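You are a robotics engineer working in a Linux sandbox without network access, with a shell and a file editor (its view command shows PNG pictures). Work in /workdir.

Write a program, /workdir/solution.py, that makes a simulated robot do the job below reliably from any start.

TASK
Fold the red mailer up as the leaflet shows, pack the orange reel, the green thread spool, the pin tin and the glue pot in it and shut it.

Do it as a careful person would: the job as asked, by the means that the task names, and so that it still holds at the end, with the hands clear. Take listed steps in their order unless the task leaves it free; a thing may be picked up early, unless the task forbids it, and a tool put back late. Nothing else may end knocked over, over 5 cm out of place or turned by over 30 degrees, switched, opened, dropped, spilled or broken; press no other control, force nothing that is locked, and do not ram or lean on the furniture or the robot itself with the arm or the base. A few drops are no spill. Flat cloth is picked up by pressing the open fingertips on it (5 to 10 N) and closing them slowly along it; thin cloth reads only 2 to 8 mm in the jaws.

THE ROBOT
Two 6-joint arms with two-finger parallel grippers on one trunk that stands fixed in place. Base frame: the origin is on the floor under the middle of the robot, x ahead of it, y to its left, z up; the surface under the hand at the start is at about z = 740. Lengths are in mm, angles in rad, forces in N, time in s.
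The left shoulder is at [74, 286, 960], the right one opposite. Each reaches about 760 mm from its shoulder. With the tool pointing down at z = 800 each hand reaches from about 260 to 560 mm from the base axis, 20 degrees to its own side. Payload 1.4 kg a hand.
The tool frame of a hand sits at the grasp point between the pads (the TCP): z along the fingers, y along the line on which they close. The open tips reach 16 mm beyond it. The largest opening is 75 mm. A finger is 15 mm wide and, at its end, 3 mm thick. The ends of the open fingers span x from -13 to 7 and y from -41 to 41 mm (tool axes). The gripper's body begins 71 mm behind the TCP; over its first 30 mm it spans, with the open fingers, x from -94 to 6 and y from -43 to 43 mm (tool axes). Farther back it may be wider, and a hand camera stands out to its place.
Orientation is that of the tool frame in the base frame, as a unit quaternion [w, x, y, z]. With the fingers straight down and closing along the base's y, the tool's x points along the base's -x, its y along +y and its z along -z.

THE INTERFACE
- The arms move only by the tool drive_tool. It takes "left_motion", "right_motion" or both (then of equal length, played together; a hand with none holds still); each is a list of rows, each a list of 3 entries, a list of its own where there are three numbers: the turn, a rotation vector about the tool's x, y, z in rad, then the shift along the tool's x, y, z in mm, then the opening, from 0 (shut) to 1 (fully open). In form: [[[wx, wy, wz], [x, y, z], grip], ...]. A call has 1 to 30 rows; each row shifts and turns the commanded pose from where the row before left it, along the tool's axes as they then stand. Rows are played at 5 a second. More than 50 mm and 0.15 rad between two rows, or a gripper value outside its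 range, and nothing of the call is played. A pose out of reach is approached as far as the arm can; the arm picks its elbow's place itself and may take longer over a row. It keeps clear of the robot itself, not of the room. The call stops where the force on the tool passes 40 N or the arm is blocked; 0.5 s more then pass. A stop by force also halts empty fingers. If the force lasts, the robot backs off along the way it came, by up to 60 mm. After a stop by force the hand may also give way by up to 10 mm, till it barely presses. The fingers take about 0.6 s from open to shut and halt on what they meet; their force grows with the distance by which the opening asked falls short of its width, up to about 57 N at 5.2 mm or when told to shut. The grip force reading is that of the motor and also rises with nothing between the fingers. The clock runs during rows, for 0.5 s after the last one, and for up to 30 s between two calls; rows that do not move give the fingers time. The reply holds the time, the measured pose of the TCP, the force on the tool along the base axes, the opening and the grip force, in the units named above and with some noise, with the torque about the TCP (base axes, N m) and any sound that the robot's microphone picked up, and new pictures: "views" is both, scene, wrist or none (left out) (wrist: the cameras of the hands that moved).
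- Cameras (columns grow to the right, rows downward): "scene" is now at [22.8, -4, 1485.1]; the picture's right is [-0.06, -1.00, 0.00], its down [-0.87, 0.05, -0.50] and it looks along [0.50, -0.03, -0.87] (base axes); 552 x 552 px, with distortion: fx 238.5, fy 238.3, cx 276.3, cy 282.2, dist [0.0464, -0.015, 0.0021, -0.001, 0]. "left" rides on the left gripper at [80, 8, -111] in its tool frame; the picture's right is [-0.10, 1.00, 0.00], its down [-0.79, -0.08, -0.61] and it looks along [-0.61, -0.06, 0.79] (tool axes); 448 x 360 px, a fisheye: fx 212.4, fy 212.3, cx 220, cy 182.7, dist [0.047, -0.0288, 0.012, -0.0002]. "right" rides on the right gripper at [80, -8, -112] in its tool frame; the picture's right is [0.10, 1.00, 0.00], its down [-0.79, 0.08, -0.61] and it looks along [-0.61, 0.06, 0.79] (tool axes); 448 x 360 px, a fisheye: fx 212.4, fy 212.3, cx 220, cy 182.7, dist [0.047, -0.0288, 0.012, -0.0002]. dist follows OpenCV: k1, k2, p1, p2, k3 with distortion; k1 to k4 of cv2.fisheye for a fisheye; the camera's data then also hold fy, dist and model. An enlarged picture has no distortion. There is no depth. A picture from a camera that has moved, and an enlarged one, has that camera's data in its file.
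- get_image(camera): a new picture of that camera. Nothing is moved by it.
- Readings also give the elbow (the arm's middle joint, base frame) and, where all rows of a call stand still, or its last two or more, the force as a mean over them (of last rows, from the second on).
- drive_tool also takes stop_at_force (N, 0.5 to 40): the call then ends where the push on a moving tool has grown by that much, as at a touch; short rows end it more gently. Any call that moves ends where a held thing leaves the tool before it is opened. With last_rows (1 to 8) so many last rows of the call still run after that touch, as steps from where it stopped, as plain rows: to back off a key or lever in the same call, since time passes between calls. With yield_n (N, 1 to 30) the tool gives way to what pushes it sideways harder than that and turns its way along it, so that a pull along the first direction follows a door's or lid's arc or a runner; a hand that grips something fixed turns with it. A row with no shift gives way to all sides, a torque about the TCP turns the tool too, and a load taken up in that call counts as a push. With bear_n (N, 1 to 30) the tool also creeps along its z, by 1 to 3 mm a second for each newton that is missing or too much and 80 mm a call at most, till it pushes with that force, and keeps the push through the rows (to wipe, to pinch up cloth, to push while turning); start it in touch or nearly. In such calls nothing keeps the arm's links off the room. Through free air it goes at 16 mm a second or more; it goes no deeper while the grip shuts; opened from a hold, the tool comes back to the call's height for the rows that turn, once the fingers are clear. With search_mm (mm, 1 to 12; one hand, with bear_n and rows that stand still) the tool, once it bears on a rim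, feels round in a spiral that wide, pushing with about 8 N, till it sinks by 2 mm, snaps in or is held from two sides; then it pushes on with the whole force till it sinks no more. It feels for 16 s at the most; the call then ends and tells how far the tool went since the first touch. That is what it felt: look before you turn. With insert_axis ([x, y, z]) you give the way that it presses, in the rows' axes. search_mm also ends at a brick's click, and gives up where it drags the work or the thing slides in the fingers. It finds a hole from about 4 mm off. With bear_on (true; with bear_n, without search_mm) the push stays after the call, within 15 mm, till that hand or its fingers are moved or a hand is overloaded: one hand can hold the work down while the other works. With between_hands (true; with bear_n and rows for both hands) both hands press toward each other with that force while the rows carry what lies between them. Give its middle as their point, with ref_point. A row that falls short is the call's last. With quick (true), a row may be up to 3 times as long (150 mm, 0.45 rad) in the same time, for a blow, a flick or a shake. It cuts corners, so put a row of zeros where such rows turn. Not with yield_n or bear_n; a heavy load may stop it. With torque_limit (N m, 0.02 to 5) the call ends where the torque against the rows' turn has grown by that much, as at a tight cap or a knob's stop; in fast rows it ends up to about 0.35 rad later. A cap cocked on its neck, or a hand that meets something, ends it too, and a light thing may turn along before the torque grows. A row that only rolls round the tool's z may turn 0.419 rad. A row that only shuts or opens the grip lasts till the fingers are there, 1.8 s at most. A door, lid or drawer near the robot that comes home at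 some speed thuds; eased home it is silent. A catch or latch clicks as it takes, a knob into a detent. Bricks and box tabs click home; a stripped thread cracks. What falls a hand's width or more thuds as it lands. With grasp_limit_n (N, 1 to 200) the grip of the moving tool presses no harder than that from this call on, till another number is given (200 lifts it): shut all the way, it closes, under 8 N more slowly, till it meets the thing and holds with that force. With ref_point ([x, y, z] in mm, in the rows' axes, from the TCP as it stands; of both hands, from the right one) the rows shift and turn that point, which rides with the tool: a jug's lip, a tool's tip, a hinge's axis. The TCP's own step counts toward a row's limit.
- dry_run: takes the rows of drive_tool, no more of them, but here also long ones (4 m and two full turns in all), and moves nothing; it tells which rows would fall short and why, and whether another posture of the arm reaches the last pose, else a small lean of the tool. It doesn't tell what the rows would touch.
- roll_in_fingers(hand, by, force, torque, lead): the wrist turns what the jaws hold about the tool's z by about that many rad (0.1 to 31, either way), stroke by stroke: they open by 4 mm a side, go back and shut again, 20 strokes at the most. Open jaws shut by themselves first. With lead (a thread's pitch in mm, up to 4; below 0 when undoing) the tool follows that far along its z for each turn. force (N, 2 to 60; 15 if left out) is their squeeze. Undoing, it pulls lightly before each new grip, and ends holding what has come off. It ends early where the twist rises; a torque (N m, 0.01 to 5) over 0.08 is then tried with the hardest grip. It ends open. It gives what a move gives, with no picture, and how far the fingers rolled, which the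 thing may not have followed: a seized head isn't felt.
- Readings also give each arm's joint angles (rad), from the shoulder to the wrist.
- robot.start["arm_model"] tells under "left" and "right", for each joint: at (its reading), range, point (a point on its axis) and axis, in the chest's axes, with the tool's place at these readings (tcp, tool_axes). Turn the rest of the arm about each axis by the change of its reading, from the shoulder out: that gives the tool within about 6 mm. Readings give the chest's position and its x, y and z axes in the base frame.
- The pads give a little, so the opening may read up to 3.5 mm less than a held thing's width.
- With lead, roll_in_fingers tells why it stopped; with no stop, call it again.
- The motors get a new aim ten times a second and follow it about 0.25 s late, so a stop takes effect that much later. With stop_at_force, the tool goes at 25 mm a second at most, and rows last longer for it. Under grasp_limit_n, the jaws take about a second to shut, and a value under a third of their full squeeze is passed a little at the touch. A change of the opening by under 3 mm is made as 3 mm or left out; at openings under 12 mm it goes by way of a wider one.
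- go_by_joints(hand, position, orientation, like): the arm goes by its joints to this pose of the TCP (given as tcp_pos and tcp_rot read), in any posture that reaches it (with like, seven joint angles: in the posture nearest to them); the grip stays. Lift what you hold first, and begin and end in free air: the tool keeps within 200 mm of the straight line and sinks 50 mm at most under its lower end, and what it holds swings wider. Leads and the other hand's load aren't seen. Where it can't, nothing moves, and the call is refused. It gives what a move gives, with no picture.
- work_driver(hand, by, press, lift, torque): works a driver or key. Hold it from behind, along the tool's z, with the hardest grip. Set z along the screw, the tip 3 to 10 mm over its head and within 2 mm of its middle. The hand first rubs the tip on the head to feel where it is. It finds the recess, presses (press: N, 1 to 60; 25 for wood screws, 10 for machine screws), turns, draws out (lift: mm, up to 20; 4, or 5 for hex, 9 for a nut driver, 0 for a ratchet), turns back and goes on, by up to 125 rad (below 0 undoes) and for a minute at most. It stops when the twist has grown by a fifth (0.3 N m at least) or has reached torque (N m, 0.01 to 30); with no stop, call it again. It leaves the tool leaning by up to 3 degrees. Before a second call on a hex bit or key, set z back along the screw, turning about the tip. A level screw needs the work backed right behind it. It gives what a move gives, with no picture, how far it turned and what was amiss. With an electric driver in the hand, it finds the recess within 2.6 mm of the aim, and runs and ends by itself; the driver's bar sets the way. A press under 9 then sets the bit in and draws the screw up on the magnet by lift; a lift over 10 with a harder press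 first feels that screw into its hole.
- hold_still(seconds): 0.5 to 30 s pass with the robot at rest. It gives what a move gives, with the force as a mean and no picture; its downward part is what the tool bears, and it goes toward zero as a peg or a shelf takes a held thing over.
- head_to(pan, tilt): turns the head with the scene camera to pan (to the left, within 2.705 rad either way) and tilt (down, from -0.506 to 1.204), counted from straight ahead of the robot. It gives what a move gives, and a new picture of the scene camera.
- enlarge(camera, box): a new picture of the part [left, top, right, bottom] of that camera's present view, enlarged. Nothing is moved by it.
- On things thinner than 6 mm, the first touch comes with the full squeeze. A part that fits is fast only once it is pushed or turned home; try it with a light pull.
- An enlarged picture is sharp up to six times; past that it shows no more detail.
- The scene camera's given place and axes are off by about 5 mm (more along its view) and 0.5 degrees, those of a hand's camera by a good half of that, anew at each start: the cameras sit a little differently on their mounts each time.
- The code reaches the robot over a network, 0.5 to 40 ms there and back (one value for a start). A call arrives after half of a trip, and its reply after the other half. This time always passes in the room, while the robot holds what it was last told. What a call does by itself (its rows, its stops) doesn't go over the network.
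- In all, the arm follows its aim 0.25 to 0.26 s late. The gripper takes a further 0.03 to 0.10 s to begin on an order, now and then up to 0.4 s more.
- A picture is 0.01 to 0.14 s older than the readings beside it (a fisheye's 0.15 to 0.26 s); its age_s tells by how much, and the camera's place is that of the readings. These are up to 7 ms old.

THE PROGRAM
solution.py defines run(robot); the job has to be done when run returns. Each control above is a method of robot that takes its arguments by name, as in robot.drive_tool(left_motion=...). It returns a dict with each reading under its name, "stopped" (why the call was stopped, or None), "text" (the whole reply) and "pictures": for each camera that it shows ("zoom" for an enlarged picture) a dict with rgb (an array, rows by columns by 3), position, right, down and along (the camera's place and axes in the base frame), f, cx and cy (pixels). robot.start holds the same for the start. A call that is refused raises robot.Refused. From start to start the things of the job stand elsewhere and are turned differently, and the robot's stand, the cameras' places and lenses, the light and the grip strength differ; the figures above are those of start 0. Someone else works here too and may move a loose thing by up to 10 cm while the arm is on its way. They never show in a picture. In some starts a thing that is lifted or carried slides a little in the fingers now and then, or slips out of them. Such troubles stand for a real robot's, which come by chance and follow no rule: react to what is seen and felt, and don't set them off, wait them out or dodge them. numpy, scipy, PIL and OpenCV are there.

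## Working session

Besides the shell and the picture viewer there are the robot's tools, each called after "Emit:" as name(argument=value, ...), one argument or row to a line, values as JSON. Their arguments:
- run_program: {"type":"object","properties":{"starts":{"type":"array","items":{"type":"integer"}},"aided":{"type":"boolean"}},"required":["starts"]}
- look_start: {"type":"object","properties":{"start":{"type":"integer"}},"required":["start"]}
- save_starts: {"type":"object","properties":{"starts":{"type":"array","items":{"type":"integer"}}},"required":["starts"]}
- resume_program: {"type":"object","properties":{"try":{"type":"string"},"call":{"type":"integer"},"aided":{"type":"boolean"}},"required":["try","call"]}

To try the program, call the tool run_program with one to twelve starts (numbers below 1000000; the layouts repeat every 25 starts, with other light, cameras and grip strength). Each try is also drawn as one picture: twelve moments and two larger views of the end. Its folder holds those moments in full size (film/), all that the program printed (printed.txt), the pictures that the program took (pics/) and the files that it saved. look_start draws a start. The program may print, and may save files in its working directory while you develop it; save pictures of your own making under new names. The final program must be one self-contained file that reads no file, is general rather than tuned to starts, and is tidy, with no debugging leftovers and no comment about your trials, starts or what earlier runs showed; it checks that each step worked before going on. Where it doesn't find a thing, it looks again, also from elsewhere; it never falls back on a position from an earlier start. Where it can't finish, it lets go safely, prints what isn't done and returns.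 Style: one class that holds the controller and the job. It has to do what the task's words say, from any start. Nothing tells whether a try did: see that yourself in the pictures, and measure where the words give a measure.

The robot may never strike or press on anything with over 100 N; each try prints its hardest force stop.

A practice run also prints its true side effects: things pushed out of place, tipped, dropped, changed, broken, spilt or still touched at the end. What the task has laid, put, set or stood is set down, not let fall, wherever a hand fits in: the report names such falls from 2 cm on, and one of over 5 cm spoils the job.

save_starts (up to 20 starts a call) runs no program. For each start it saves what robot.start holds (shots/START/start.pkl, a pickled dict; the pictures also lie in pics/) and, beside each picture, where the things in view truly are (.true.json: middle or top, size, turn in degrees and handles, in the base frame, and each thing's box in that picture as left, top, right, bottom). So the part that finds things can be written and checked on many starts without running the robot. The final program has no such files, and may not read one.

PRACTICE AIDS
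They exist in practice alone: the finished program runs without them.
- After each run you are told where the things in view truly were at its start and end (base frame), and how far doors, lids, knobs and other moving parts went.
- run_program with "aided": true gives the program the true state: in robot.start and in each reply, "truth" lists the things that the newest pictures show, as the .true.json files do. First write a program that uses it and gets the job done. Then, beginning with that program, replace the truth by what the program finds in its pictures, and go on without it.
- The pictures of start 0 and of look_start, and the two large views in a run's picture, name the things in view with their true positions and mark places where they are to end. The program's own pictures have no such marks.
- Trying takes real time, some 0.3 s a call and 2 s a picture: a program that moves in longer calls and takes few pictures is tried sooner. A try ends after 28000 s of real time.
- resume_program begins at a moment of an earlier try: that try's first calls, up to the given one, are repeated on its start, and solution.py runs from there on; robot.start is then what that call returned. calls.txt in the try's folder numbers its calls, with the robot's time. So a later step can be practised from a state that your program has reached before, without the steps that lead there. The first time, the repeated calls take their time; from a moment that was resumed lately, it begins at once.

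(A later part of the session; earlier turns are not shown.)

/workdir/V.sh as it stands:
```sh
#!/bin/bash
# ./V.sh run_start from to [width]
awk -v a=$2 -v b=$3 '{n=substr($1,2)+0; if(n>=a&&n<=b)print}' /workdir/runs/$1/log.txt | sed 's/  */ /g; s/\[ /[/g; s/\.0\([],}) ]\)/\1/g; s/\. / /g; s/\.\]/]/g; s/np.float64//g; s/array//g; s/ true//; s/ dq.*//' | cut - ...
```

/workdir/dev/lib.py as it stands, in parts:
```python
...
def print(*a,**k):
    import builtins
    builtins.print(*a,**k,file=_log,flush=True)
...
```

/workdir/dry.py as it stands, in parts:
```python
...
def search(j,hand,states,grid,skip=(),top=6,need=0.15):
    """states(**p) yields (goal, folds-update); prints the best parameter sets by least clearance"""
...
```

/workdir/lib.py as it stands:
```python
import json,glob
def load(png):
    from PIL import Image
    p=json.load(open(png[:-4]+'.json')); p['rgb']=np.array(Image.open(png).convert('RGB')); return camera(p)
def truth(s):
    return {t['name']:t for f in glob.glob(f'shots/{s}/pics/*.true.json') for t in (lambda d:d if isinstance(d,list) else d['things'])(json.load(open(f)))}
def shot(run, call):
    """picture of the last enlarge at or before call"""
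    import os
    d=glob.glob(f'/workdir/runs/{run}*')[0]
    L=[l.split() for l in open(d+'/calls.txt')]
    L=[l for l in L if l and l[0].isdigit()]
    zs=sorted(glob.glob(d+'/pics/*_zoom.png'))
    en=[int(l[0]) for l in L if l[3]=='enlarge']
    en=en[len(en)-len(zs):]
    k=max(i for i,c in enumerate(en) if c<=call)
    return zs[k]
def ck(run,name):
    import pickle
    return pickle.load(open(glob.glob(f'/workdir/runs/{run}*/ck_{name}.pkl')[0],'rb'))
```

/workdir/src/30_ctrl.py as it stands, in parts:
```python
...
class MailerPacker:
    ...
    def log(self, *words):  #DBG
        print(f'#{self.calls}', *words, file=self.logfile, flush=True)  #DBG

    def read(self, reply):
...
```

```bash
cd /workdir && P(){ ./V.sh 076_start$1 $2 $3 400 | grep -E "pry|hold|SETB" | sed -E 's/\|[^|]* ([lr]) \[/ \1 [/' | cut -c1-120; }; echo 20; P 20 392 416; echo 25; P 25 460 484; echo 19; P 19 410 434;  echo 3 flap; P 3 104 216; echo 13 walls; ./V.sh 076_start13 165 214 200
```

```text
20
#398 hold r [22.3 10.2 2.7] e [-13.7 0.2 -0.3] F [0.1 -0.3 16.9] w 0
#405 pry 8 56.9 l [-215.3 7.5 10.1] e [-1.6 7.5 -3.6] F [-9.2 1.7 -3 ] w 24.3
#406 pry 16 57.1 l [-213.8 7.8 18.2] e [-2.6 7.8 -4 ] F [-9.9 0 -2.8] w 24.3
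#407 pry 26 57.3 l [-210.4 7.7 27.1] e [-2.7 7.7 -2.4] F [-8.8 2.1 -2 ] w 24.3
#408 pry 31 57.0 l [-208 7.9 31.1] e [-5.5 7.9 -6.2] F [-8.8 1.7 -2.7] w 24.3
#409 pry 33 57.0 l [-206.7 7.1 33.2] e [-7.2 7.1 -7.5] F [-7.8 1.8 -2.3] w 24.3
#410 pry 36 58.0 l [-206 8.2 36 ] e [-8.2 8.2 -6.5] F [-7.4 1.7 -2.3] w 24.3
#411 pry 38 57.9 l [-204.6 8.2 37.7] e [-8.8 8.2 -6.5] F [-7 2.4 -1.7] w 24.3
#416 == SETBACK stopped in row 4 (left hand): the force on the tool passed its limit at 40 N (the readings are from afte
25
#466 hold r [32.3 8.7 4.6] e [-3.7 -1.3 1.6] F [3.6 -1.3 22.7] w 0.0
#473 pry 8 56.0 l [-214.5 6 9.5] e [-0.8 6 -4.2] F [-9.5 2.8 -3.2] w 24.9
#474 pry 14 56.2 l [-213.4 5.9 16 ] e [-2 5.9 -5.8] F [-8.9 0.1 -3.1] w 24.9
#475 pry 20 56.5 l [-212.2 6 21 ] e [-3.5 6 -6.7] F [-9.6 -0.2 -2.2] w 24.9
#476 pry 25 56.2 l [-210 5.7 25.5] e [-3.9 5.7 -6.8] F [-6.3 1 -2.5] w 24.6
#477 pry 26 56.5 l [-209.7 5.3 26.8] e [-6.4 5.3 -9.5] F [-7.6 0.9 -3 ] w 24.6
#478 pry 27 57.2 l [-209.7 5 28.4] e [-7.3 5 -8.9] F [-6.1 -0.1 -2.4] w 24.6
#479 pry 29 57.5 l [-209.2 5.6 30.1] e [-7.6 5.6 -8.2] F [-6.5 0.3 -2.9] w 24.6
#484 == SETBACK stopped in row 4 (left hand): the force on the tool passed its limit at 40 N (the readings are from afte
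19
#416 hold r [29.2 7.9 4.7] e [-6.8 -2.1 1.7] F [2.9 -1.2 21 ] w 0.0
#423 pry 7 56.2 l [-214.8 9.5 8.7] e [-1 9.5 -4.9] F [-9.9 2.6 -4 ] w 24.6
#424 pry 15 55.7 l [-212.9 8.9 16.2] e [-1.2 8.9 -4.9] F [-9.9 -0.3 -2.8] w 24.6
#425 pry 23 55.9 l [-210.3 9.5 24.1] e [-1.7 9.5 -4 ] F [-9.3 0.8 -2.2] w 24.4
#426 pry 26 55.6 l [-209.1 8.9 26.2] e [-5 8.9 -9 ] F [-7.2 -0 -1.9] w 24.4
#427 pry 27 55.7 l [-208.6 9.3 27.3] e [-6 9.3 -9.7] F [-7.5 1.1 -1.9] w 24.4
#428 pry 27 55.8 l [-208.6 8.8 27.4] e [-6.8 8.8 -10.6] F [-7.4 0.6 -2.9] w 24.3
#429 pry 30 56.5 l [-208.1 9 30 ] e [-6.3 9 -8.1] F [-6.4 2.9 -1.7] w 24.3
#434 == SETBACK stopped in row 5 (left hand): the force on the tool passed its limit at 40 N (the readings are from afte
3 flap
#152 pry 9 49.3 r [-0.8 273.9 9.4] e [-0.8 -1 -3.2] F [0.6 15.6 -4.1] w 25.1
#153 pry 15 50.1 r [-0.8 273.6 15.1] e [-0.8 1.1 -5.7] F [0.5 15.6 -5.3] w 25.1
#154 pry 21 50.0 r [-0.8 271.9 19.9] e [-0.8 1.9 -6 ] F [0.5 14.6 -3.6] w 24.8
#155 pry 113 35.1 r [7.1 211.5 34.3] e [7.1 -55.8 3.9] F [-0 -0.1 -2.5] w 23.8
#162 pry 130 34.4 r [3.5 202.9 28.2] e [3.5 -72 15.6] F [-1.7 0.7 -3.8] w 23.8
#169 pry 131 34.0 r [6.9 202.7 27.5] e [6.9 -72.1 15 ] F [-0.3 0.7 -5 ] w 23.8
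#176 pry 131 33.1 r [6.6 203.6 27.1] e [6.6 -71.3 14.5] F [1.2 0.9 -4.5] w 23.8
#183 pry 132 33.1 r [8.9 203.1 26.7] e [8.9 -71.8 14.2] F [0.7 0.7 -4 ] w 23.8
#184 == SETBACK the edge of the card cannot be lifted
#207 pry 8 48.6 r [1.4 273.4 8.3] e [1.4 -1.5 -4.2] F [1.3 16.3 -3.2] w 25.4
#208 pry 17 48.8 r [1.8 271.9 16.3] e [1.8 -0.9 -3.5] F [0.8 15 -3.5] w 25.4
#209 pry 25 49.5 r [1.3 270.1 22.8] e [1.3 0.9 -4.6] F [-1 14.2 -2.7] w 25.1
#210 pry 34 49.1 r [1.5 266 29.3] e [1.5 0.7 -3.8] F [0.6 13.3 0.5] w 25.1
#211 pry 44 48.0 r [1.2 259.5 35.5] e [1.2 -0.4 -3.5] F [0.6 11.3 0.5] w 24.8
13 walls
#172 pry 15 54.6| [389, 14] -176 t0 frw=13 l [24.3 -109.3 15.9] e [-0.7 2.5 2.1] F [-0.2 -15.2 -5.7] w 25.2
#173 pry 90 52.5| [389, 14] -176 t0 frw=3 l [13.1 -56.5 54.5] e [-11.9 50 26.2] F [-1.2 0.4 -3.5] w 24
#180 pry 17 53.9| [389, 14] -176 t0 frw=18 l [24.9 -108 17.9] e [-0.1 3.8 4.2] F [0.5 -14.5 -5.4] w 25.2
#181 pry 38 55.6| [389, 14] -176 t0 frw=39 l [24.5 -100 36.6] e [-0.5 5.3 6.2] F [1.3 -8.8 -3.3] w 24.6
#182 pry 61 56.0| [389, 14] -176 t0 frw=61 l [25 -83.6 51 ] e [-0 8.1 4.8] F [0.6 -6.5 -2.8] w 24.4
#186 pressed l [29.1 -22.2 27 ] e [4.1 -6.3 3.4] F [4.9 -7.3 16.2] w 0.0
#187 | [389, 14] -176 t0 frw=146 rfre=-25 lefre=-25
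#190 crush 155| [393, 1] -177 t0 frw=149 rfre=-28 lefre=-28 l [26 -7.6 25.2] e [1 1.3 17.3] F [0.9 -5 8.8] w 0
#191 crush 155| [393, 1] -177 t0 frw=149 rfre=-29 lefre=-29 l [26.2 -7.3 24.7] e [1.2 1.6 16.9] F [1.6 -4.3 10.6] w 0
#192 crush 156| [393, 1] -177 t0 frw=149 rfre=-30 lefre=-30 l [26.6 -7.4 24.1] e [1.6 1.5 16.3] F [2.6 -2.8 13 ] w 0
#193 crush 157| [393, 1] -177 t0 frw=150 rfre=-33 lefre=-33 l [26.7 -7.3 23.1] e [1.7 1.5 15.2] F [0.4 -2.7 14.8] w 0
#194 crush 158| [393, 1] -177 t0 frw=151 rfre=-38 lefre=-38 l [26.5 -7.1 22.1] e [1.5 1.7 14.3] F [0.7 -3.3 16.3] w 0
#195 crush 160| [393, 1] -177 t0 frw=153 rfre=-44 lefre=-44 l [27.5 -7.6 19.4] e [2.5 1.3 11.6] F [2.3 -1.5 19.6] w 0
#196 alone l [26.5 -16 18.9] e [1.5 -1.6 -1.9] F [-1.9 1.5 10.9] w 0.0
#197 | [393, 1] -177 t0 frw=151 rfre=-45 lefre=-45
#197 !! margin ['right'] -0.12
#198 !! margin ['right'] -0.05
#208 | [395, -9] -173 t0 frw=91 rfre=-22 lefre=-22
#209 crush 176| [397, -5] -174 t0 frw=91 rfre=-22 lefre=-22 r [3.9 25 4.1] e [3.9 16.2 -3.7] F [7.2 6.4 11.6] w 0
#214 survey [397.1 -5 -173.7] {'back': -1, 'front': 93, ('front ear', 1): -1, ('front ear', -1): -23, ('back ear', 1): 0, ('back ear', -1): 0} 232 0.72 0.033 | [397, -4] -174 t0 tfl=47
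#214 == failed | [397, -4] -174 t0 tfl=47
```

```bash
cd /workdir && P(){ ./V.sh 076_start$1 $2 $3 400 | grep -E "pry|SETB|survey" | sed -E 's/ e \[.*//' | cut -c1-100; }; echo 3; P 3 140 206;  echo 15; P 15 115 185; echo 8; P 8 140 194; for a in "4 165 211" "10 166 221"; do set -- $a; ./V.sh 076_start$1 $2 $3 170 | grep -vE "pry|crush 1[45]" ; done
```

```text
3
#141 survey [401.5 27.7 -178.5] {} 249 1 0.016 | [401, 28] -179 t0 
#144 survey [401.9 27.7 -178.5] {} 156 1 0.013 | [401, 28] -179 t0 
#152 pry 9 49.3| [401, 27] -178 t0 tfl=8 r [-0.8 273.9 9.4]
#153 pry 15 50.1| [401, 27] -178 t0 tfl=14 r [-0.8 273.6 15.1]
#154 pry 21 50.0| [401, 27] -178 t0 tfl=20 r [-0.8 271.9 19.9]
#155 pry 113 35.1| [401, 27] -178 t0 tfl=3 r [7.1 211.5 34.3]
#162 pry 130 34.4| [402, 27] -178 t0 tfl=3 r [3.5 202.9 28.2]
#169 pry 131 34.0| [402, 27] -178 t0 tfl=3 r [6.9 202.7 27.5]
#176 pry 131 33.1| [402, 27] -178 t0 tfl=3 r [6.6 203.6 27.1]
#183 pry 132 33.1| [402, 27] -178 t0 tfl=3 r [8.9 203.1 26.7]
#184 == SETBACK the edge of the card cannot be lifted
#195 survey [402.2 26.4 -178.4] {'flap': 4} 252 1 0.016 | [402, 27] -178 t0 tfl=3
#196 survey [402.2 26.5 -178.4] {} 250 1 0.014 | [402, 27] -178 t0 tfl=3
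#199 survey [402.4 26.5 -178.4] {} 158 1 0.012 | [402, 27] -178 t0 tfl=3
15
#116 survey [398.4 27.6 178.8] {} 157 1 0.012 | [398, 28] 179 t0 
#124 pry 8 50.2| [399, 28] 179 t0 tfl=9 r [-1.8 274.8 9.4]
#125 pry 19 50.6| [399, 28] 179 t0 tfl=20 r [-1.6 273.1 18.5]
#126 pry 113 37.4| [399, 28] 179 t0 tfl=4 r [9 210.5 36.4]
#133 pry 127 37.2| [399, 28] 179 t0 tfl=4 r [1.4 202.9 31.8]
#140 pry 125 35.5| [399, 28] 179 t0 tfl=4 r [1.8 204.7 31 ]
#147 pry 129 36.7| [399, 28] 179 t0 tfl=4 r [3.2 202.2 30.6]
#154 pry 125 35.7| [399, 28] 179 t0 tfl=4 r [0.8 204.5 31.1]
#155 == SETBACK the edge of the card cannot be lifted
#166 survey [398.6 26.8 178.9] {'flap': 6} 250 1 0.013 | [399, 28] 179 t0 tfl=4
#167 survey [398.6 26.8 178.9] {} 250 1 0.013 | [399, 28] 179 t0 tfl=4
#170 survey [398.5 26.8 178.9] {} 158 0.99 0.012 | [399, 28] 179 t0 tfl=4
#178 pry 14 49.2| [399, 27] 179 t0 tfl=18 r [-2.3 273 13.5]
#179 pry 30 49.2| [399, 27] 179 t0 tfl=34 r [-2.4 267.6 26.9]
#180 pry 50 48.8| [399, 27] 179 t0 tfl=54 r [-2.1 256.9 39.1]
#185 survey [398.8 26.3 179 ] {'flap': 22} 247 0.99 0.013 | [399, 27] 179 t0 tfl=26
8
#142 survey [398.3 23.7 -176.9] {} 216 0.95 0.011 | [397, 24] -177 t0 
#145 survey [398.2 23.4 -176.8] {} 134 0.89 0.01 | [397, 24] -177 t0 
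#153 pry 12 50.1| [398, 23] -177 t0 tfl=12 r [1.1 274.2 12.5]
#154 pry 112 33.6| [398, 23] -177 t0 tfl=4 r [6.6 212.4 33 ]
#161 pry 131 36.4| [398, 23] -177 t0 tfl=4 r [10.8 201.5 29.6]
#168 pry 129 35.6| [398, 23] -177 t0 tfl=4 r [9.9 202.9 29.8]
#175 pry 130 34.6| [398, 23] -177 t0 tfl=4 r [10.2 203.1 28.6]
#182 pry 130 34.7| [398, 23] -177 t0 tfl=4 r [10.8 203 28.7]
#183 == SETBACK the edge of the card cannot be lifted
#194 survey [398.8 22.4 -176.8] {'flap': 6} 206 0.93 0.012 | [398, 23] -177 t0 tfl=4
#165 survey [398.5 24.8 176.6] {} 249 1 0.012 | [398, 25] 177 t0 tfl=18
#168 survey [398.3 24.7 176.6] {} 211 0.99 0.014 | [398, 25] 177 t0 
#183 pressed l [24.5 -22.9 26.2] e [-0.5 -7.1 2.6] F [5.2 -6.6 15 ] w 0.0
#184 | [399, 26] 177 t0 frw=145 rfre=-23 lefre=-23
#192 crush 161| [400, 12] 176 t0 frw=153 rfre=-42 lefre=-42 l [23.3 -7.4 19.1] e [-1.7 1.5 11.3] F [-3.1 -0.6 17.8] w 0
#193 alone l [22.5 -14.1 19.5] e [-2.5 0.4 -1.2] F [-2.6 1.5 10.1] w 0.0
#194 | [400, 12] 176 t0 frw=152 rfre=-45 lefre=-45
#205 | [400, 4] -179 t0 frw=91 rfre=-23 lefre=-23
#206 crush 177| [405, 12] -179 t0 frw=91 rfre=-23 lefre=-23 r [3.1 30.3 3.2] e [3.1 21.5 -4.7] F [7 8.7 12.7] w 0
#211 survey [405.8 13.5 -179.5] {'back': 1, 'front': 95, ('front ear', 1): -22, ('front ear', -1): 2, ('back ear', 1): 2, ('back ear', -1): 1} 327 0.91 0.017 | [405, 13] 
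#211 == failed | [405, 13] -179 t0 tfl=30
#166 survey [404.4 30 179.3] {} 203 0.89 0.012 | [404, 29] 179 t0 tfl=18
#169 survey [404.4 30.2 179.2] {} 181 0.93 0.012 | [404, 29] 179 t0 
#193 pressed l [23.6 -24.4 25.8] e [-1.4 -8.5 2.3] F [4.7 -6.3 15.9] w 0.0
#194 | [405, 30] 179 t0 frw=144 rfre=-21 lefre=-21
#202 crush 160| [406, 18] 178 t0 frw=152 rfre=-40 lefre=-40 l [22.5 -9.8 18.7] e [-2.5 -0.9 10.8] F [2.7 -2.8 19.6] w 0
#203 alone l [22.2 -12.8 19.8] e [-2.8 1.7 -0.9] F [-2.3 1.2 10.2] w 0.0
#204 | [406, 18] 178 t0 frw=151 rfre=-43 lefre=-43
#215 | [405, 13] -176 t0 frw=90 rfre=-21 lefre=-21
#216 crush 178| [408, 18] -177 t0 frw=90 rfre=-21 lefre=-21 r [1.4 28.5 3.1] e [1.4 19.6 -4.7] F [6.4 7.8 12 ] w 0
#221 survey [408.2 22 -176.7] {'back': 0, 'front': 94, ('front ear', 1): -19, ('front ear', -1): -21, ('back ear', 1): -1, ('back ear', -1): 0} 261 0.88 0.017 | [407, 21]
#221 == failed | [407, 21] -177 t0 tfl=28
```

```bash
cd /workdir && Q(){ echo "--- $1"; ./V.sh 076_start$1 $2 $3 ${4:-170} | sed -E 's/\(the readings.*//'; }; Q 8 300 322; grep -E "^ *(31[6-9]|32[01]) " runs/076_start8/calls.txt | cut -c1-110; Q 25 340 349;  grep -E "^ *(34[3-8]) " runs/076_start25/calls.txt | cut -c1-110; Q 10 340 459 | grep -vE "survey|hold"; Q 15 430 443
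```

```text
--- 8
#302 hold l [-30.6 4.9 1.2] e [-0.6 -5.1 -1.8] F [0.4 -2.8 24.2] w 0.0
#303 survey [413.5 -0.5 -89.9] {} 213 0.94 0.061 | [412, 0] -90 t0 bw=86 frw=90 lebe=-35 lefre=-18 rbe=-35
#317 ear r [58.1 45.7 22.2] e [2.3 4.5 5.1] F [2.4 -5 3.7] w 0.0
#318 | [412, 0] -90 t0 rbe=167 bw=80 frw=90 lefre=-18 lebe=-35 rfre=-18
#319 left| [412, 0] -90 t0 bw=80 frw=90 lefre=-18 lebe=-35 rbe=87 r [219 32.5 78.9] e [0.9 -1.4 -1.1] F [-2.3 -1 -4.1] w 0.0
#321 !! stopped in row 10 (left hand): the force on the tool passed its limit at 40 N 
#321 == SETBACK stopped in row 10 (left hand): the force on the tool passed its limit at 40 N 
#322 == | [412, 0] -90 t0 rfre=-14 bw=80 frw=90 lefre=-18 lebe=-35 rbe=87
316 561.2 s drive_tool
317 562.1 s drive_tool
318 562.1 s enlarge
319 567.5 s drive_tool
320 569.9 s drive_tool
321 572.8 s drive_tool
--- 25
#344 ear l [-57.1 45.6 23.4] e [-0.9 4.2 5.6] F [-3.3 -4.6 4.4] w 0.0
#345 | [410, 0] -90 t0 lebe=162 bw=78 frw=82 rfre=88 rbe=86 lefre=-17
#346 left| [410, 0] -90 t0 bw=78 frw=82 rfre=88 rbe=86 lebe=85 l [-220.1 35.6 79.8] e [-2.1 1.6 -0.2] F [1 -0.5 -4.4] w 0.0
#348 !! stopped in row 10 (right hand): the force on the tool passed its limit at 40 N 
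#348 == SETBACK stopped in row 10 (right hand): the force on the tool passed its limit at 40 N 
#349 == | [410, -1] -90 t0 lefre=-16 bw=78 frw=83 rfre=88 rbe=86
343 562.0 s drive_tool
344 562.9 s drive_tool
345 562.9 s enlarge
346 568.3 s drive_tool
347 570.6 s drive_tool
348 573.5 s drive_tool
--- 10
#356 ear l [-56.8 44.8 22.7] e [-0.7 6.3 4.6] F [-2.5 -4.5 4.8] w 0.0
#357 | [409, 0] -91 t0 lebe=162 bw=75 frw=83 rfre=92 rbe=87
#358 left| [409, 0] -91 t0 bw=75 frw=83 rfre=92 rbe=87 lebe=86 l [-218.9 35.8 76 ] e [-0.9 1.9 -4 ] F [2.8 -0.9 -5.8] w 0.0
#372 ear l [-58.8 -38.9 17.7] e [-4.7 8.9 -3.3] F [-1.7 6.4 -5.7] w 0
#373 | [410, 0] -91 t0 lefre=141 bw=75 rbe=87 lebe=86 frw=38 rfre=92
#374 left| [410, 0] -91 t0 bw=75 frw=68 rbe=87 rfre=92 lebe=86 lefre=76 l [-217.9 -30.6 79.3] e [0.1 3.3 -0.7] F [4.3 -6.1 1.5] w 0.0
#380 gauge front 66.5 0.13
#380 gauge ('front ear', -1) 76 0.58
#380 gauge ('back ear', -1) 85 0.28
#380 == failed | [409, -1] -91 t0 
#402 ear l [-60.6 -41.4 13.7] e [-6.9 -1 -10.4] F [-2 6.6 -6.5] w 0
#403 | [410, 0] -91 t0 lefre=144 bw=75 rbe=87 lebe=86 frw=53 rfre=92
#404 left| [410, 0] -91 t0 bw=75 rbe=87 frw=68 rfre=92 lebe=86 lefre=82 l [-217.9 -29.4 80 ] e [0.1 4.5 0 ] F [4.9 -5.9 2.1] w 0.0
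#410 gauge front 92 0.1
#410 gauge ('front ear', -1) 68.5 0.4
#410 gauge ('back ear', -1) 97 0.26
#410 == failed | [409, -1] -91 t0 
#432 ear l [-57.2 -43.2 17.1] e [-2.4 -4.6 -5.2] F [-0.7 4 -4.4] w 0.0
#433 | [410, -1] -91 t0 lefre=157 bw=75 frw=67 rbe=87 rfre=92 lebe=86
#434 left| [410, -1] -91 t0 bw=75 rbe=87 frw=68 rfre=92 lebe=86 lefre=88 l [-218 -32.1 78.7] e [0.1 1.8 -1.3] F [4.9 -5.2 1.7] w 0.0
#440 gauge front 66.5 0.16
#440 gauge ('front ear', -1) 88 0.56
#440 gauge ('back ear', -1) 86.5 0.26
#440 == ears | [410, -1] -91 t0 
#455 back| [410, -1] -91 t0 lebe=86 bw=87 lefre=88 frw=68 rbe=87 r [99.8 65.2 100.2] e [1 1.6 -3 ] F [-1.3 10.7 -1 ] w 0.0
#456 back| [410, -1] -91 t0 lebe=86 bw=87 lefre=88 frw=68 r [198.4 1.7 98.5] e [-1.6 1.7 -1.5] F [1.2 7.3 -1.1] w 0.0
#458 !! stopped in row 5 (right hand): the force on the tool passed its limit at 40 N 
#458 == SETBACK stopped in row 5 (right hand): the force on the tool passed its limit at 40 N 
#459 == | [412, -1] -91 t0 rfre=94 lebe=86 lefre=88 bw=87 frw=92 rbe=87
--- 15
#430 survey [415.5 9.8 -87.9] {'back': 89} 253 0.93 0.032 | [415, 11] -88 t0 
#433 survey [415.5 9.9 -87.9] {} 196 0.92 0.043 | [415, 11] -88 t0 rwt=83 frw=91 rfre=90 riw=96 row=90 tfl=21 rbe=90 bw=89
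#436 hold r [17 7.9 5.2] e [-19 -2.1 2.2] F [2.7 -1.1 20.8] w 0
#437 survey [415.4 9.9 -87.9] {} 208 0.92 0.04 | [415, 11] -88 t0 bw=89 riw=96 frw=91 row=90 rbe=90 rfre=90 rwt=83 lebe=84 lefre=88
#442 !! stopped in row 6 (right hand): the force on the tool passed its limit at 40 N 
#442 == SETBACK stopped in row 6 (right hand): the force on the tool passed its limit at 40 N 
#443 == | [415, 10] -88 t0 bw=89 frw=91 riw=96 row=90 rbe=90 rfre=90 rwt=83
```

```bash
cd /workdir && sed -i "s#glob.glob(f'/workdir/runs/{run}\*')\[0\]#sorted(glob.glob(f'/workdir/runs/{run}*'))[0]#; s#glob.glob(f'/workdir/runs/{run}\*/ck_{name}.pkl')\[0\]#sorted(glob.glob(f'/workdir/runs/{run}*/ck_{name}.pkl'),key=len)[0]#" lib.py && cat > M.py <<'E'
import sys,glob,json
from PIL import Image
exec(open('/workdir/lib.py').read())
# M.py cols size run:call ...
cols,size=int(sys.argv[1]),int(sys.argv[2]); A=sys.argv[3:]
W=Image.new('RGB',(cols*size,((len(A)-1)//cols+1)*size))
for i,a in enumerate(A):
    r,c=a.split(':'); im=Image.open(shot(r,int(c))).convert('RGB'); im.thumbnail((size,size)) if im.size[0]>size else None
    im=im.resize((size,int(size*im.size[1]/im.size[0]))).point(lambda v:255*(v/255)**0.7)
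    W.paste(im,(i%cols*size,i//cols*size))
W.save('/workdir/pics/m1.png')
E
python3 M.py 3 500 076_start8:318 076_start8:322 076_start25:349 076_start10:373 076_start10:459 076_start10:403; grep "#321" runs/076_start8/log.txt | head -2 | cut -c1-400
```

```text
#321 !! stopped in row 10 (left hand): the force on the tool passed its limit at 40 N (the readings are from after the stop); the commanded pose is now the measured one
#321 == SETBACK stopped in row 10 (left hand): the force on the tool passed its limit at 40 N (the readings are from after the stop); the commanded pose is now the measured one
```

View /workdir/pics/m1.png

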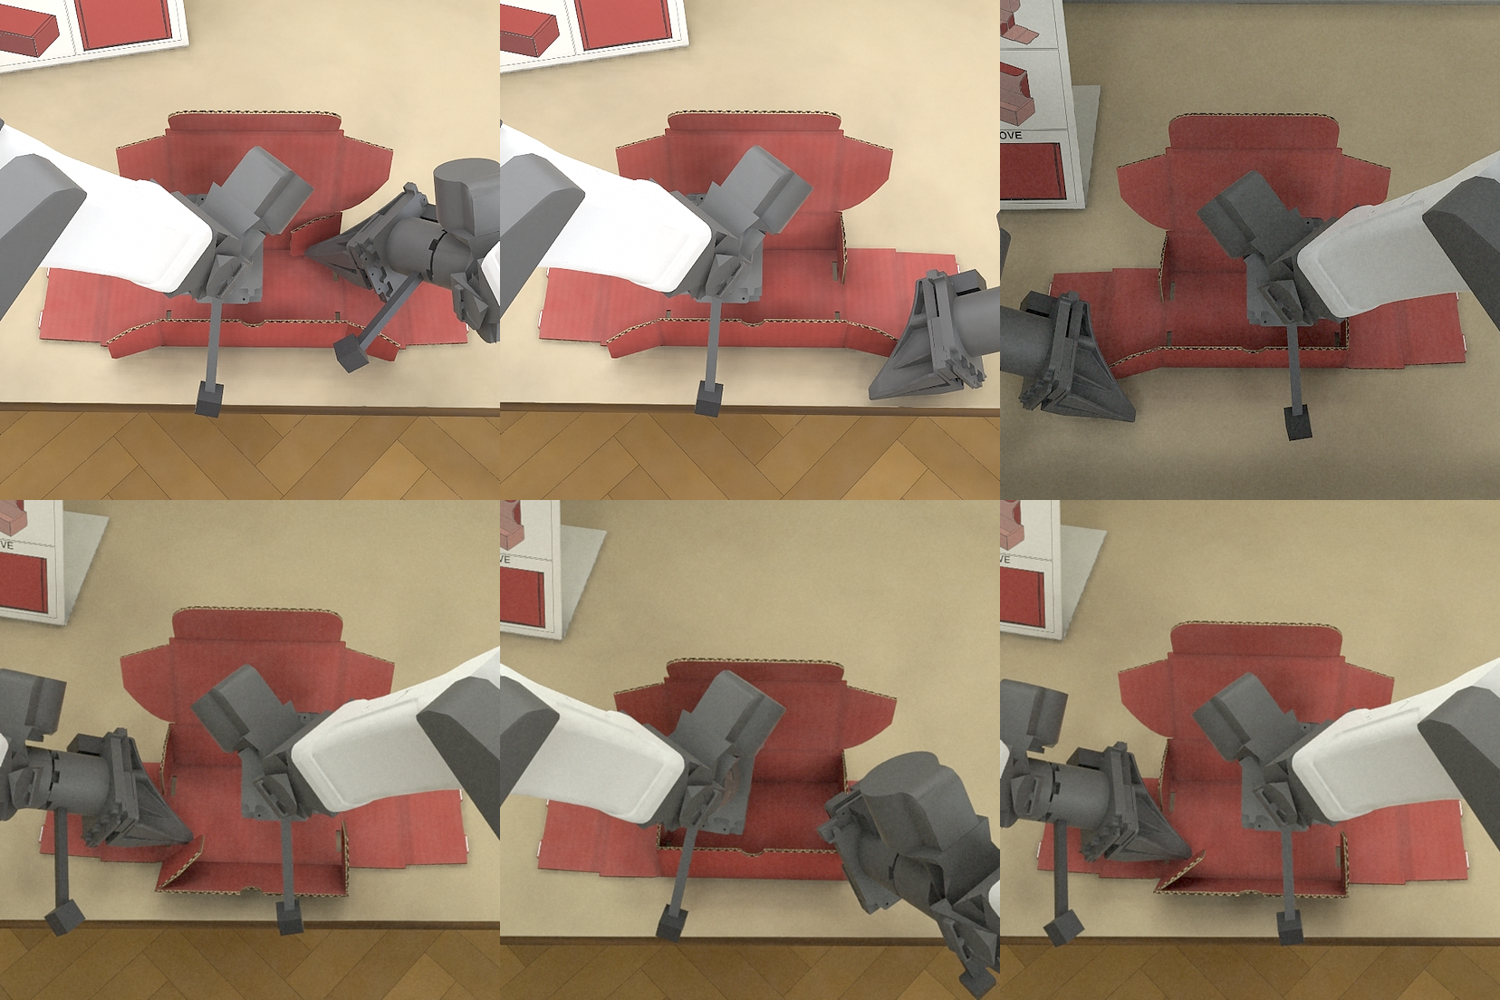

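```bash
cd /workdir && python3 - <<'E'
import re,glob
for d in sorted(glob.glob('runs/076*')):
    st={}; out=[]; L=open(d+'/log.txt').read().split('\n')
    for i,l in enumerate(L):
        st.update({k:int(v) for k,v in re.findall(r'(\w+)=(-?\d+)',l)})
        if i and re.match(r'#\d+ ear ',L[i-1]):
            p=L[i-1]; h='r' if ' ear r' in p else 'le'; y=float(re.search(r'\[ *\S+ +(\S+)',p)[1]); e=('fre','frw') if y<0 else ('be','bw')
            a=f"{h[0]}{e[0][0]} {st[h+e[0]]}/{st[e[1]]}"; s2={**st,**{k:int(v) for k,v in re.findall(r'(\w+)=(-?\d+)',L[i+1])}}
            out.append(a+f">{s2[h+e[0]]}/{s2[e[1]]}")
    print(d[14:],' '.join(out))
E
Q(){ echo "--- $1"; ./V.sh 076_start$1 $2 $3 ${4:-170} | sed -E 's/\(the readings.*//'; }; Q 8 540 594 120 | head -14; Q 7 85 125 150; Q 22 0 140 150 | grep -v "spot"
```

```text
10 rb 167/75>87/75 rf 167/83>92/83 lb 162/75>86/75 lf 141/38>76/68 lf 144/53>82/68 lf 157/67>88/68
12 
13 rb 159/75>84/75 rf 165/86>90/86 lb 163/76>85/76 lf 166/87>91/87
15 rb 164/80>86/80 rf 164/83>89/83 lb 162/77>85/77 lf 166/83>89/83
19 rb 166/80>87/80 rf 163/83>88/83 lb 166/76>86/76 lf 165/83>89/83
20 rb 164/80>85/80 rf 164/81>88/81 lb 164/78>85/78 lf 166/82>90/82
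22 
25 rb 164/81>87/81 rf 164/82>88/82 lb 162/78>85/78 lf 166/82>89/82
3 rb 159/81>84/81 rf 168/83>91/83 lb 162/78>86/78 lf 167/84>90/84
4 rb 163/76>85/76 rf 167/87>90/87 lb 162/76>85/76 lf 168/87>91/87
7 
8 rb 167/80>87/80 rf 163/83>88/83 lb 163/78>85/78 lf 165/82>89/82
--- 8
#540 survey [430.4 6.4 -89.4] {'back': 88} 184 0.75 0.03 | [429, 7] -89 t0 
#543 survey [430.6 6.4 -89.6] {} 112 0.81 0.043 | [429, 7] -89 t0 frw=90 rwt=82 rfre=90 lewt=86 riw=97 row=90 bw=90 lefr
#545 gripped l [12.3 -38 38.1] e [12 18.7 8.1] F [0.2 1.2 4.7] w 2.5
#546 | [449, 9] -87 t2 frw=90 rfre=90 riw=97 rwt=82 row=90 lefre=90 leiw=93 lewt=86 bw=90 leow=90
#551 survey [427.6 4.4 -87.5] {'back': 88} 196 0.74 0.031 | [426, 5] -87 t0 
#554 survey [427.6 4.3 -87.8] {} 111 0.81 0.044 | [426, 5] -87 t0 frw=90 rwt=82 rfre=90 lewt=86 riw=97 row=90 tfl=33 bw=
#556 gripped l [12 -38.2 41.2] e [11.8 18.3 11.2] F [1.5 1.6 5.3] w 2.5
#557 | [445, 8] -85 t2 frw=90 rfre=90 riw=97 rwt=82 row=90 lefre=90 leiw=93 lewt=86 bw=90 leow=90
#562 survey [431.1 3.4 -87.7] {'back': 88} 197 0.74 0.031 | [430, 4] -88 t0 
#565 survey [431.1 3.4 -87.9] {} 129 0.83 0.041 | [430, 4] -88 t0 frw=90 rwt=82 rfre=90 lewt=86 riw=97 row=90 tfl=33 lef
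#567 gripped l [12.3 -38.2 39.8] e [12 18.3 9.8] F [-2.2 -1.7 4.3] w 2.5
#568 | [450, 7] -86 t1 frw=90 rfre=90 riw=97 rwt=82 row=90 lefre=90 leiw=93 lewt=86 bw=90 rbe=90
#573 survey [432.7 4.3 -87.1] {'back': 89} 207 0.7 0.032 | [431, 5] -87 t0 
--- 7
#85 spot orange reel 0.82 (([409.7, 356.9]), 'err', ([1.7, 0.9]), '')
#86 spot green thread spool 0.69 (([351.4, 133.4]), 'err', ([1.4, -0.6]), '')
#86 aside green thread spool {'heading': -45, 'turned': 315, 'tilt': 24, 'past': 4, 'width': 34, 'ease': (25)} [785 350 740] 0
#89 hand sees 0.75 [4.7 0.2 0 ]
#92 pick l [-218.2 -147.1 7.9] e [-3.3 0.5 1.1] F [-0.3 1.1 3.4] w 75.0
#93 width 31.9 58.2
#94 !! margin ['left'] -2.51
#95 !! margin ['left'] -2.5
#96 set [656, 333, 753] l [-447.1 138.2 5.5] e [21 -131.3 -2.5] F [0.7 -2.5 3.2] w 31.9
#97 !! margin ['left'] -2.46
#98 !! margin ['left'] -2.38
#99 !! margin ['left'] -0.09
#101 spot green thread spool 0.74 (([655.1, 330.8]), 'err', ([-0.9, -3.2]), '')
#101 aside green thread spool {'heading': 0, 'turned': 0, 'tilt': 35, 'past': 4, 'width': 34, 'ease': (25)} [785 350 740] 0
#104 hand sees 0.64 [-30.9 10.1 0 ]
#104 == SETBACK the green thread spool is no longer where it was
#105 == | [485, -96] -94 t0 
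#110 == failed | [485, -96] -94 t0 
#111 table edge 300 y -750 745.0
#111 lane (-380, 330)
#112 spot pin tin 0.87 (([410.9, -402.8]), 'err', ([1.9, -2.8]), 3)
#113 spot orange reel 0.82 (([409.7, 356.9]), 'err', ([1.7, 0.9]), '')
#114 spot glue pot 0.91 (([639.3, -411.2]), 'err', ([2.3, -3.2]), '')
#115 spot green thread spool 0.72 (([656.6, 333.2]), 'err', ([0.6, -0.8]), '')
#116 spot glue pot 0.91 (([639.4, -411.1]), 'err', ([2.4, -3.1]), '')
#117 spot pin tin 0.87 (([411 , -403.1]), 'err', ([2 , -3.1]), 5)
#118 spot orange reel 0.82 (([409.6, 356.8]), 'err', ([1.6, 0.8]), '')
#119 spot green thread spool 0.72 (([656.6, 333.1]), 'err', ([0.6, -0.9]), '')
#119 aside green thread spool {'heading': 0, 'turned': 0, 'tilt': 35, 'past': 4, 'width': 34, 'ease': (25)} [765 350 740] 0
#122 hand sees 0.62 [-31.8 6.2 0 ]
#122 == SETBACK the green thread spool is no longer where it was
#123 == | [485, -96] -94 t0 
--- 22
#6 survey [471.4 -113.2 -131.2] {} 158 0.59 0.042 | [473, -121] -131 t0 
#6 head [-4 4.9 10.7] [-0.1 0.1 -0.2] 268 1.0
#8 sight left [1 0.9 -0.9] [4.6 0 1.8] 35 1.0
#11 sight left [-6.2 2.6 5.8] [4.7 2.7 2.9] 94 0.97
#16 sight left [-1.3 9.6 2.8] [0.2 -0.2 -0.5] 73 1.0
#18 sight left [-2.5 11.5 0 ] [0.1 -0.7 -0.6] 78 1.0
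#22 sight left [-123.3 246 -118.5] [-19.1 -16 -8.1] 88 0.94
#41 sight right [-2.2 7.1 -1.3] [0.3 0.1 0.2] 83 1.0
#45 survey [471.4 -113.2 -131.2] {} 269 1 0.019 | [473, -121] -131 t0 
#45 arm [0.9 -0.5 0.6 3.2 4.2 4.2] [0.3 2.3 -1.1] [0 -0.3 -0.3] [-2.1 -5.5 0.9]
#45 arm [-0.2 -0.6 -0.1 -1 0.1 -1.3] [-0.6 -1.2 0.3] [-0.1 -0.1 -0.1] [0.7 1.7 0.1]
#45 calibrated [473.6 -121 -131.2] error 25.01
#45 head [-1.4 -2.4 10.7] [-0.1 0.1 -0.2] 270 1.0
#45 == SETBACK the pictures from the hands do not agree
#46 == | [473, -121] -131 t0 
#46 == failed | [473, -121] -131 t0 
#50 survey [473.5 -121 -131.2] {} 268 1 0.018 | [473, -121] -131 t0 
#50 head [-1.6 -2.4 10.9] [-0.1 0.1 -0.2] 268 1.0
#52 sight left [0.9 -2.1 8.6] [0.2 0.5 -0.2] 59 1.0
#55 sight left [2 0.6 1.8] [-0.2 0.2 0.2] 95 1.0
#60 sight left [0.3 2.6 3.8] [0.1 0.2 -0.5] 73 1.0
#62 sight left [-1.7 4 0.3] [0.4 -0.5 -0.6] 84 1.0
#66 sight left [-2.6 1.3 -0.4] [0.4 -0.7 0.1] 40 1.0
#85 sight right [-2.4 1.4 -0.3] [0.3 0 -0.1] 80 0.98
#89 survey [473.7 -121 -131.2] {} 270 1 0.018 | [473, -121] -131 t0 
#89 arm [0.4 -0.3 -0.3 4 3.9 3.7] [-0.7 2.7 0.7] [0.2 -0.3 -0.1] [-2.3 -6 0.9]
#89 arm [-0.1 -0.4 -0.1 -1.2 0.2 -1.3] [0.6 -2.5 0.3] [-0 -0.1 -0 ] [0.4 1.6 0.6]
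#89 calibrated [474.5 -121.9 -130.9] error 0.53
#89 head [-0.8 -4.8 10.8] [-0.1 0.1 0 ] 270 1.0
#89 == cal | [473, -121] -131 t0 
#90 table edge 250 y -750 745.0
#90 lane ((-384.0880397884578), 330)
#99 aside orange reel {'heading': 0, 'turned': 0, 'tilt': 30, 'past': 4, 'width': 54, 'ease': (25)} [675 360 740] 0
#102 hand sees 0.87 [3 3.6 0 ]
#105 pick l [-326.8 -302.6 7.8] e [1.7 -0.2 -0.1] F [0.3 -1.1 3.7] w 75.0
#106 width 52.2 54.4
#109 set [666, 353, 755] l [-494.1 -162.7 14.9] e [3.9 -1.5 6.9] F [3.3 -2.1 5.8] w 52.2
#115 aside green thread spool {'heading': -30, 'turned': 330, 'tilt': 24, 'past': 4, 'width': 34, 'ease': (25)} [685 460 740] 10
#118 hand sees 0.71 [1.3 0.2 0 ]
#121 pick l [-166.5 -258.8 8.6] e [1.2 -0.2 1.1] F [-0.2 -0.2 4.5] w 75.0
#122 width 32.5 54.8
#123 !! margin ['left'] -0.75
#124 !! margin ['left'] -0.74
#125 !! stopped in row 7 (left hand): the force on the tool passed its limit at 40 N 
#125 == SETBACK stopped in row 7 (left hand): the force on the tool passed its limit at 40 N 
#126 == | [473, -121] -131 t0 
#128 set [395, 178, 754] l [-179.7 -251.4 9.7] e [-12.6 7.7 1.7] F [0.8 -0.3 6.8] w 32.5
#135 == failed | [473, -121] -131 t0 
#136 table edge 250 y -750 745.0
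#136 lane ((-384.0880397884578), 330)
```

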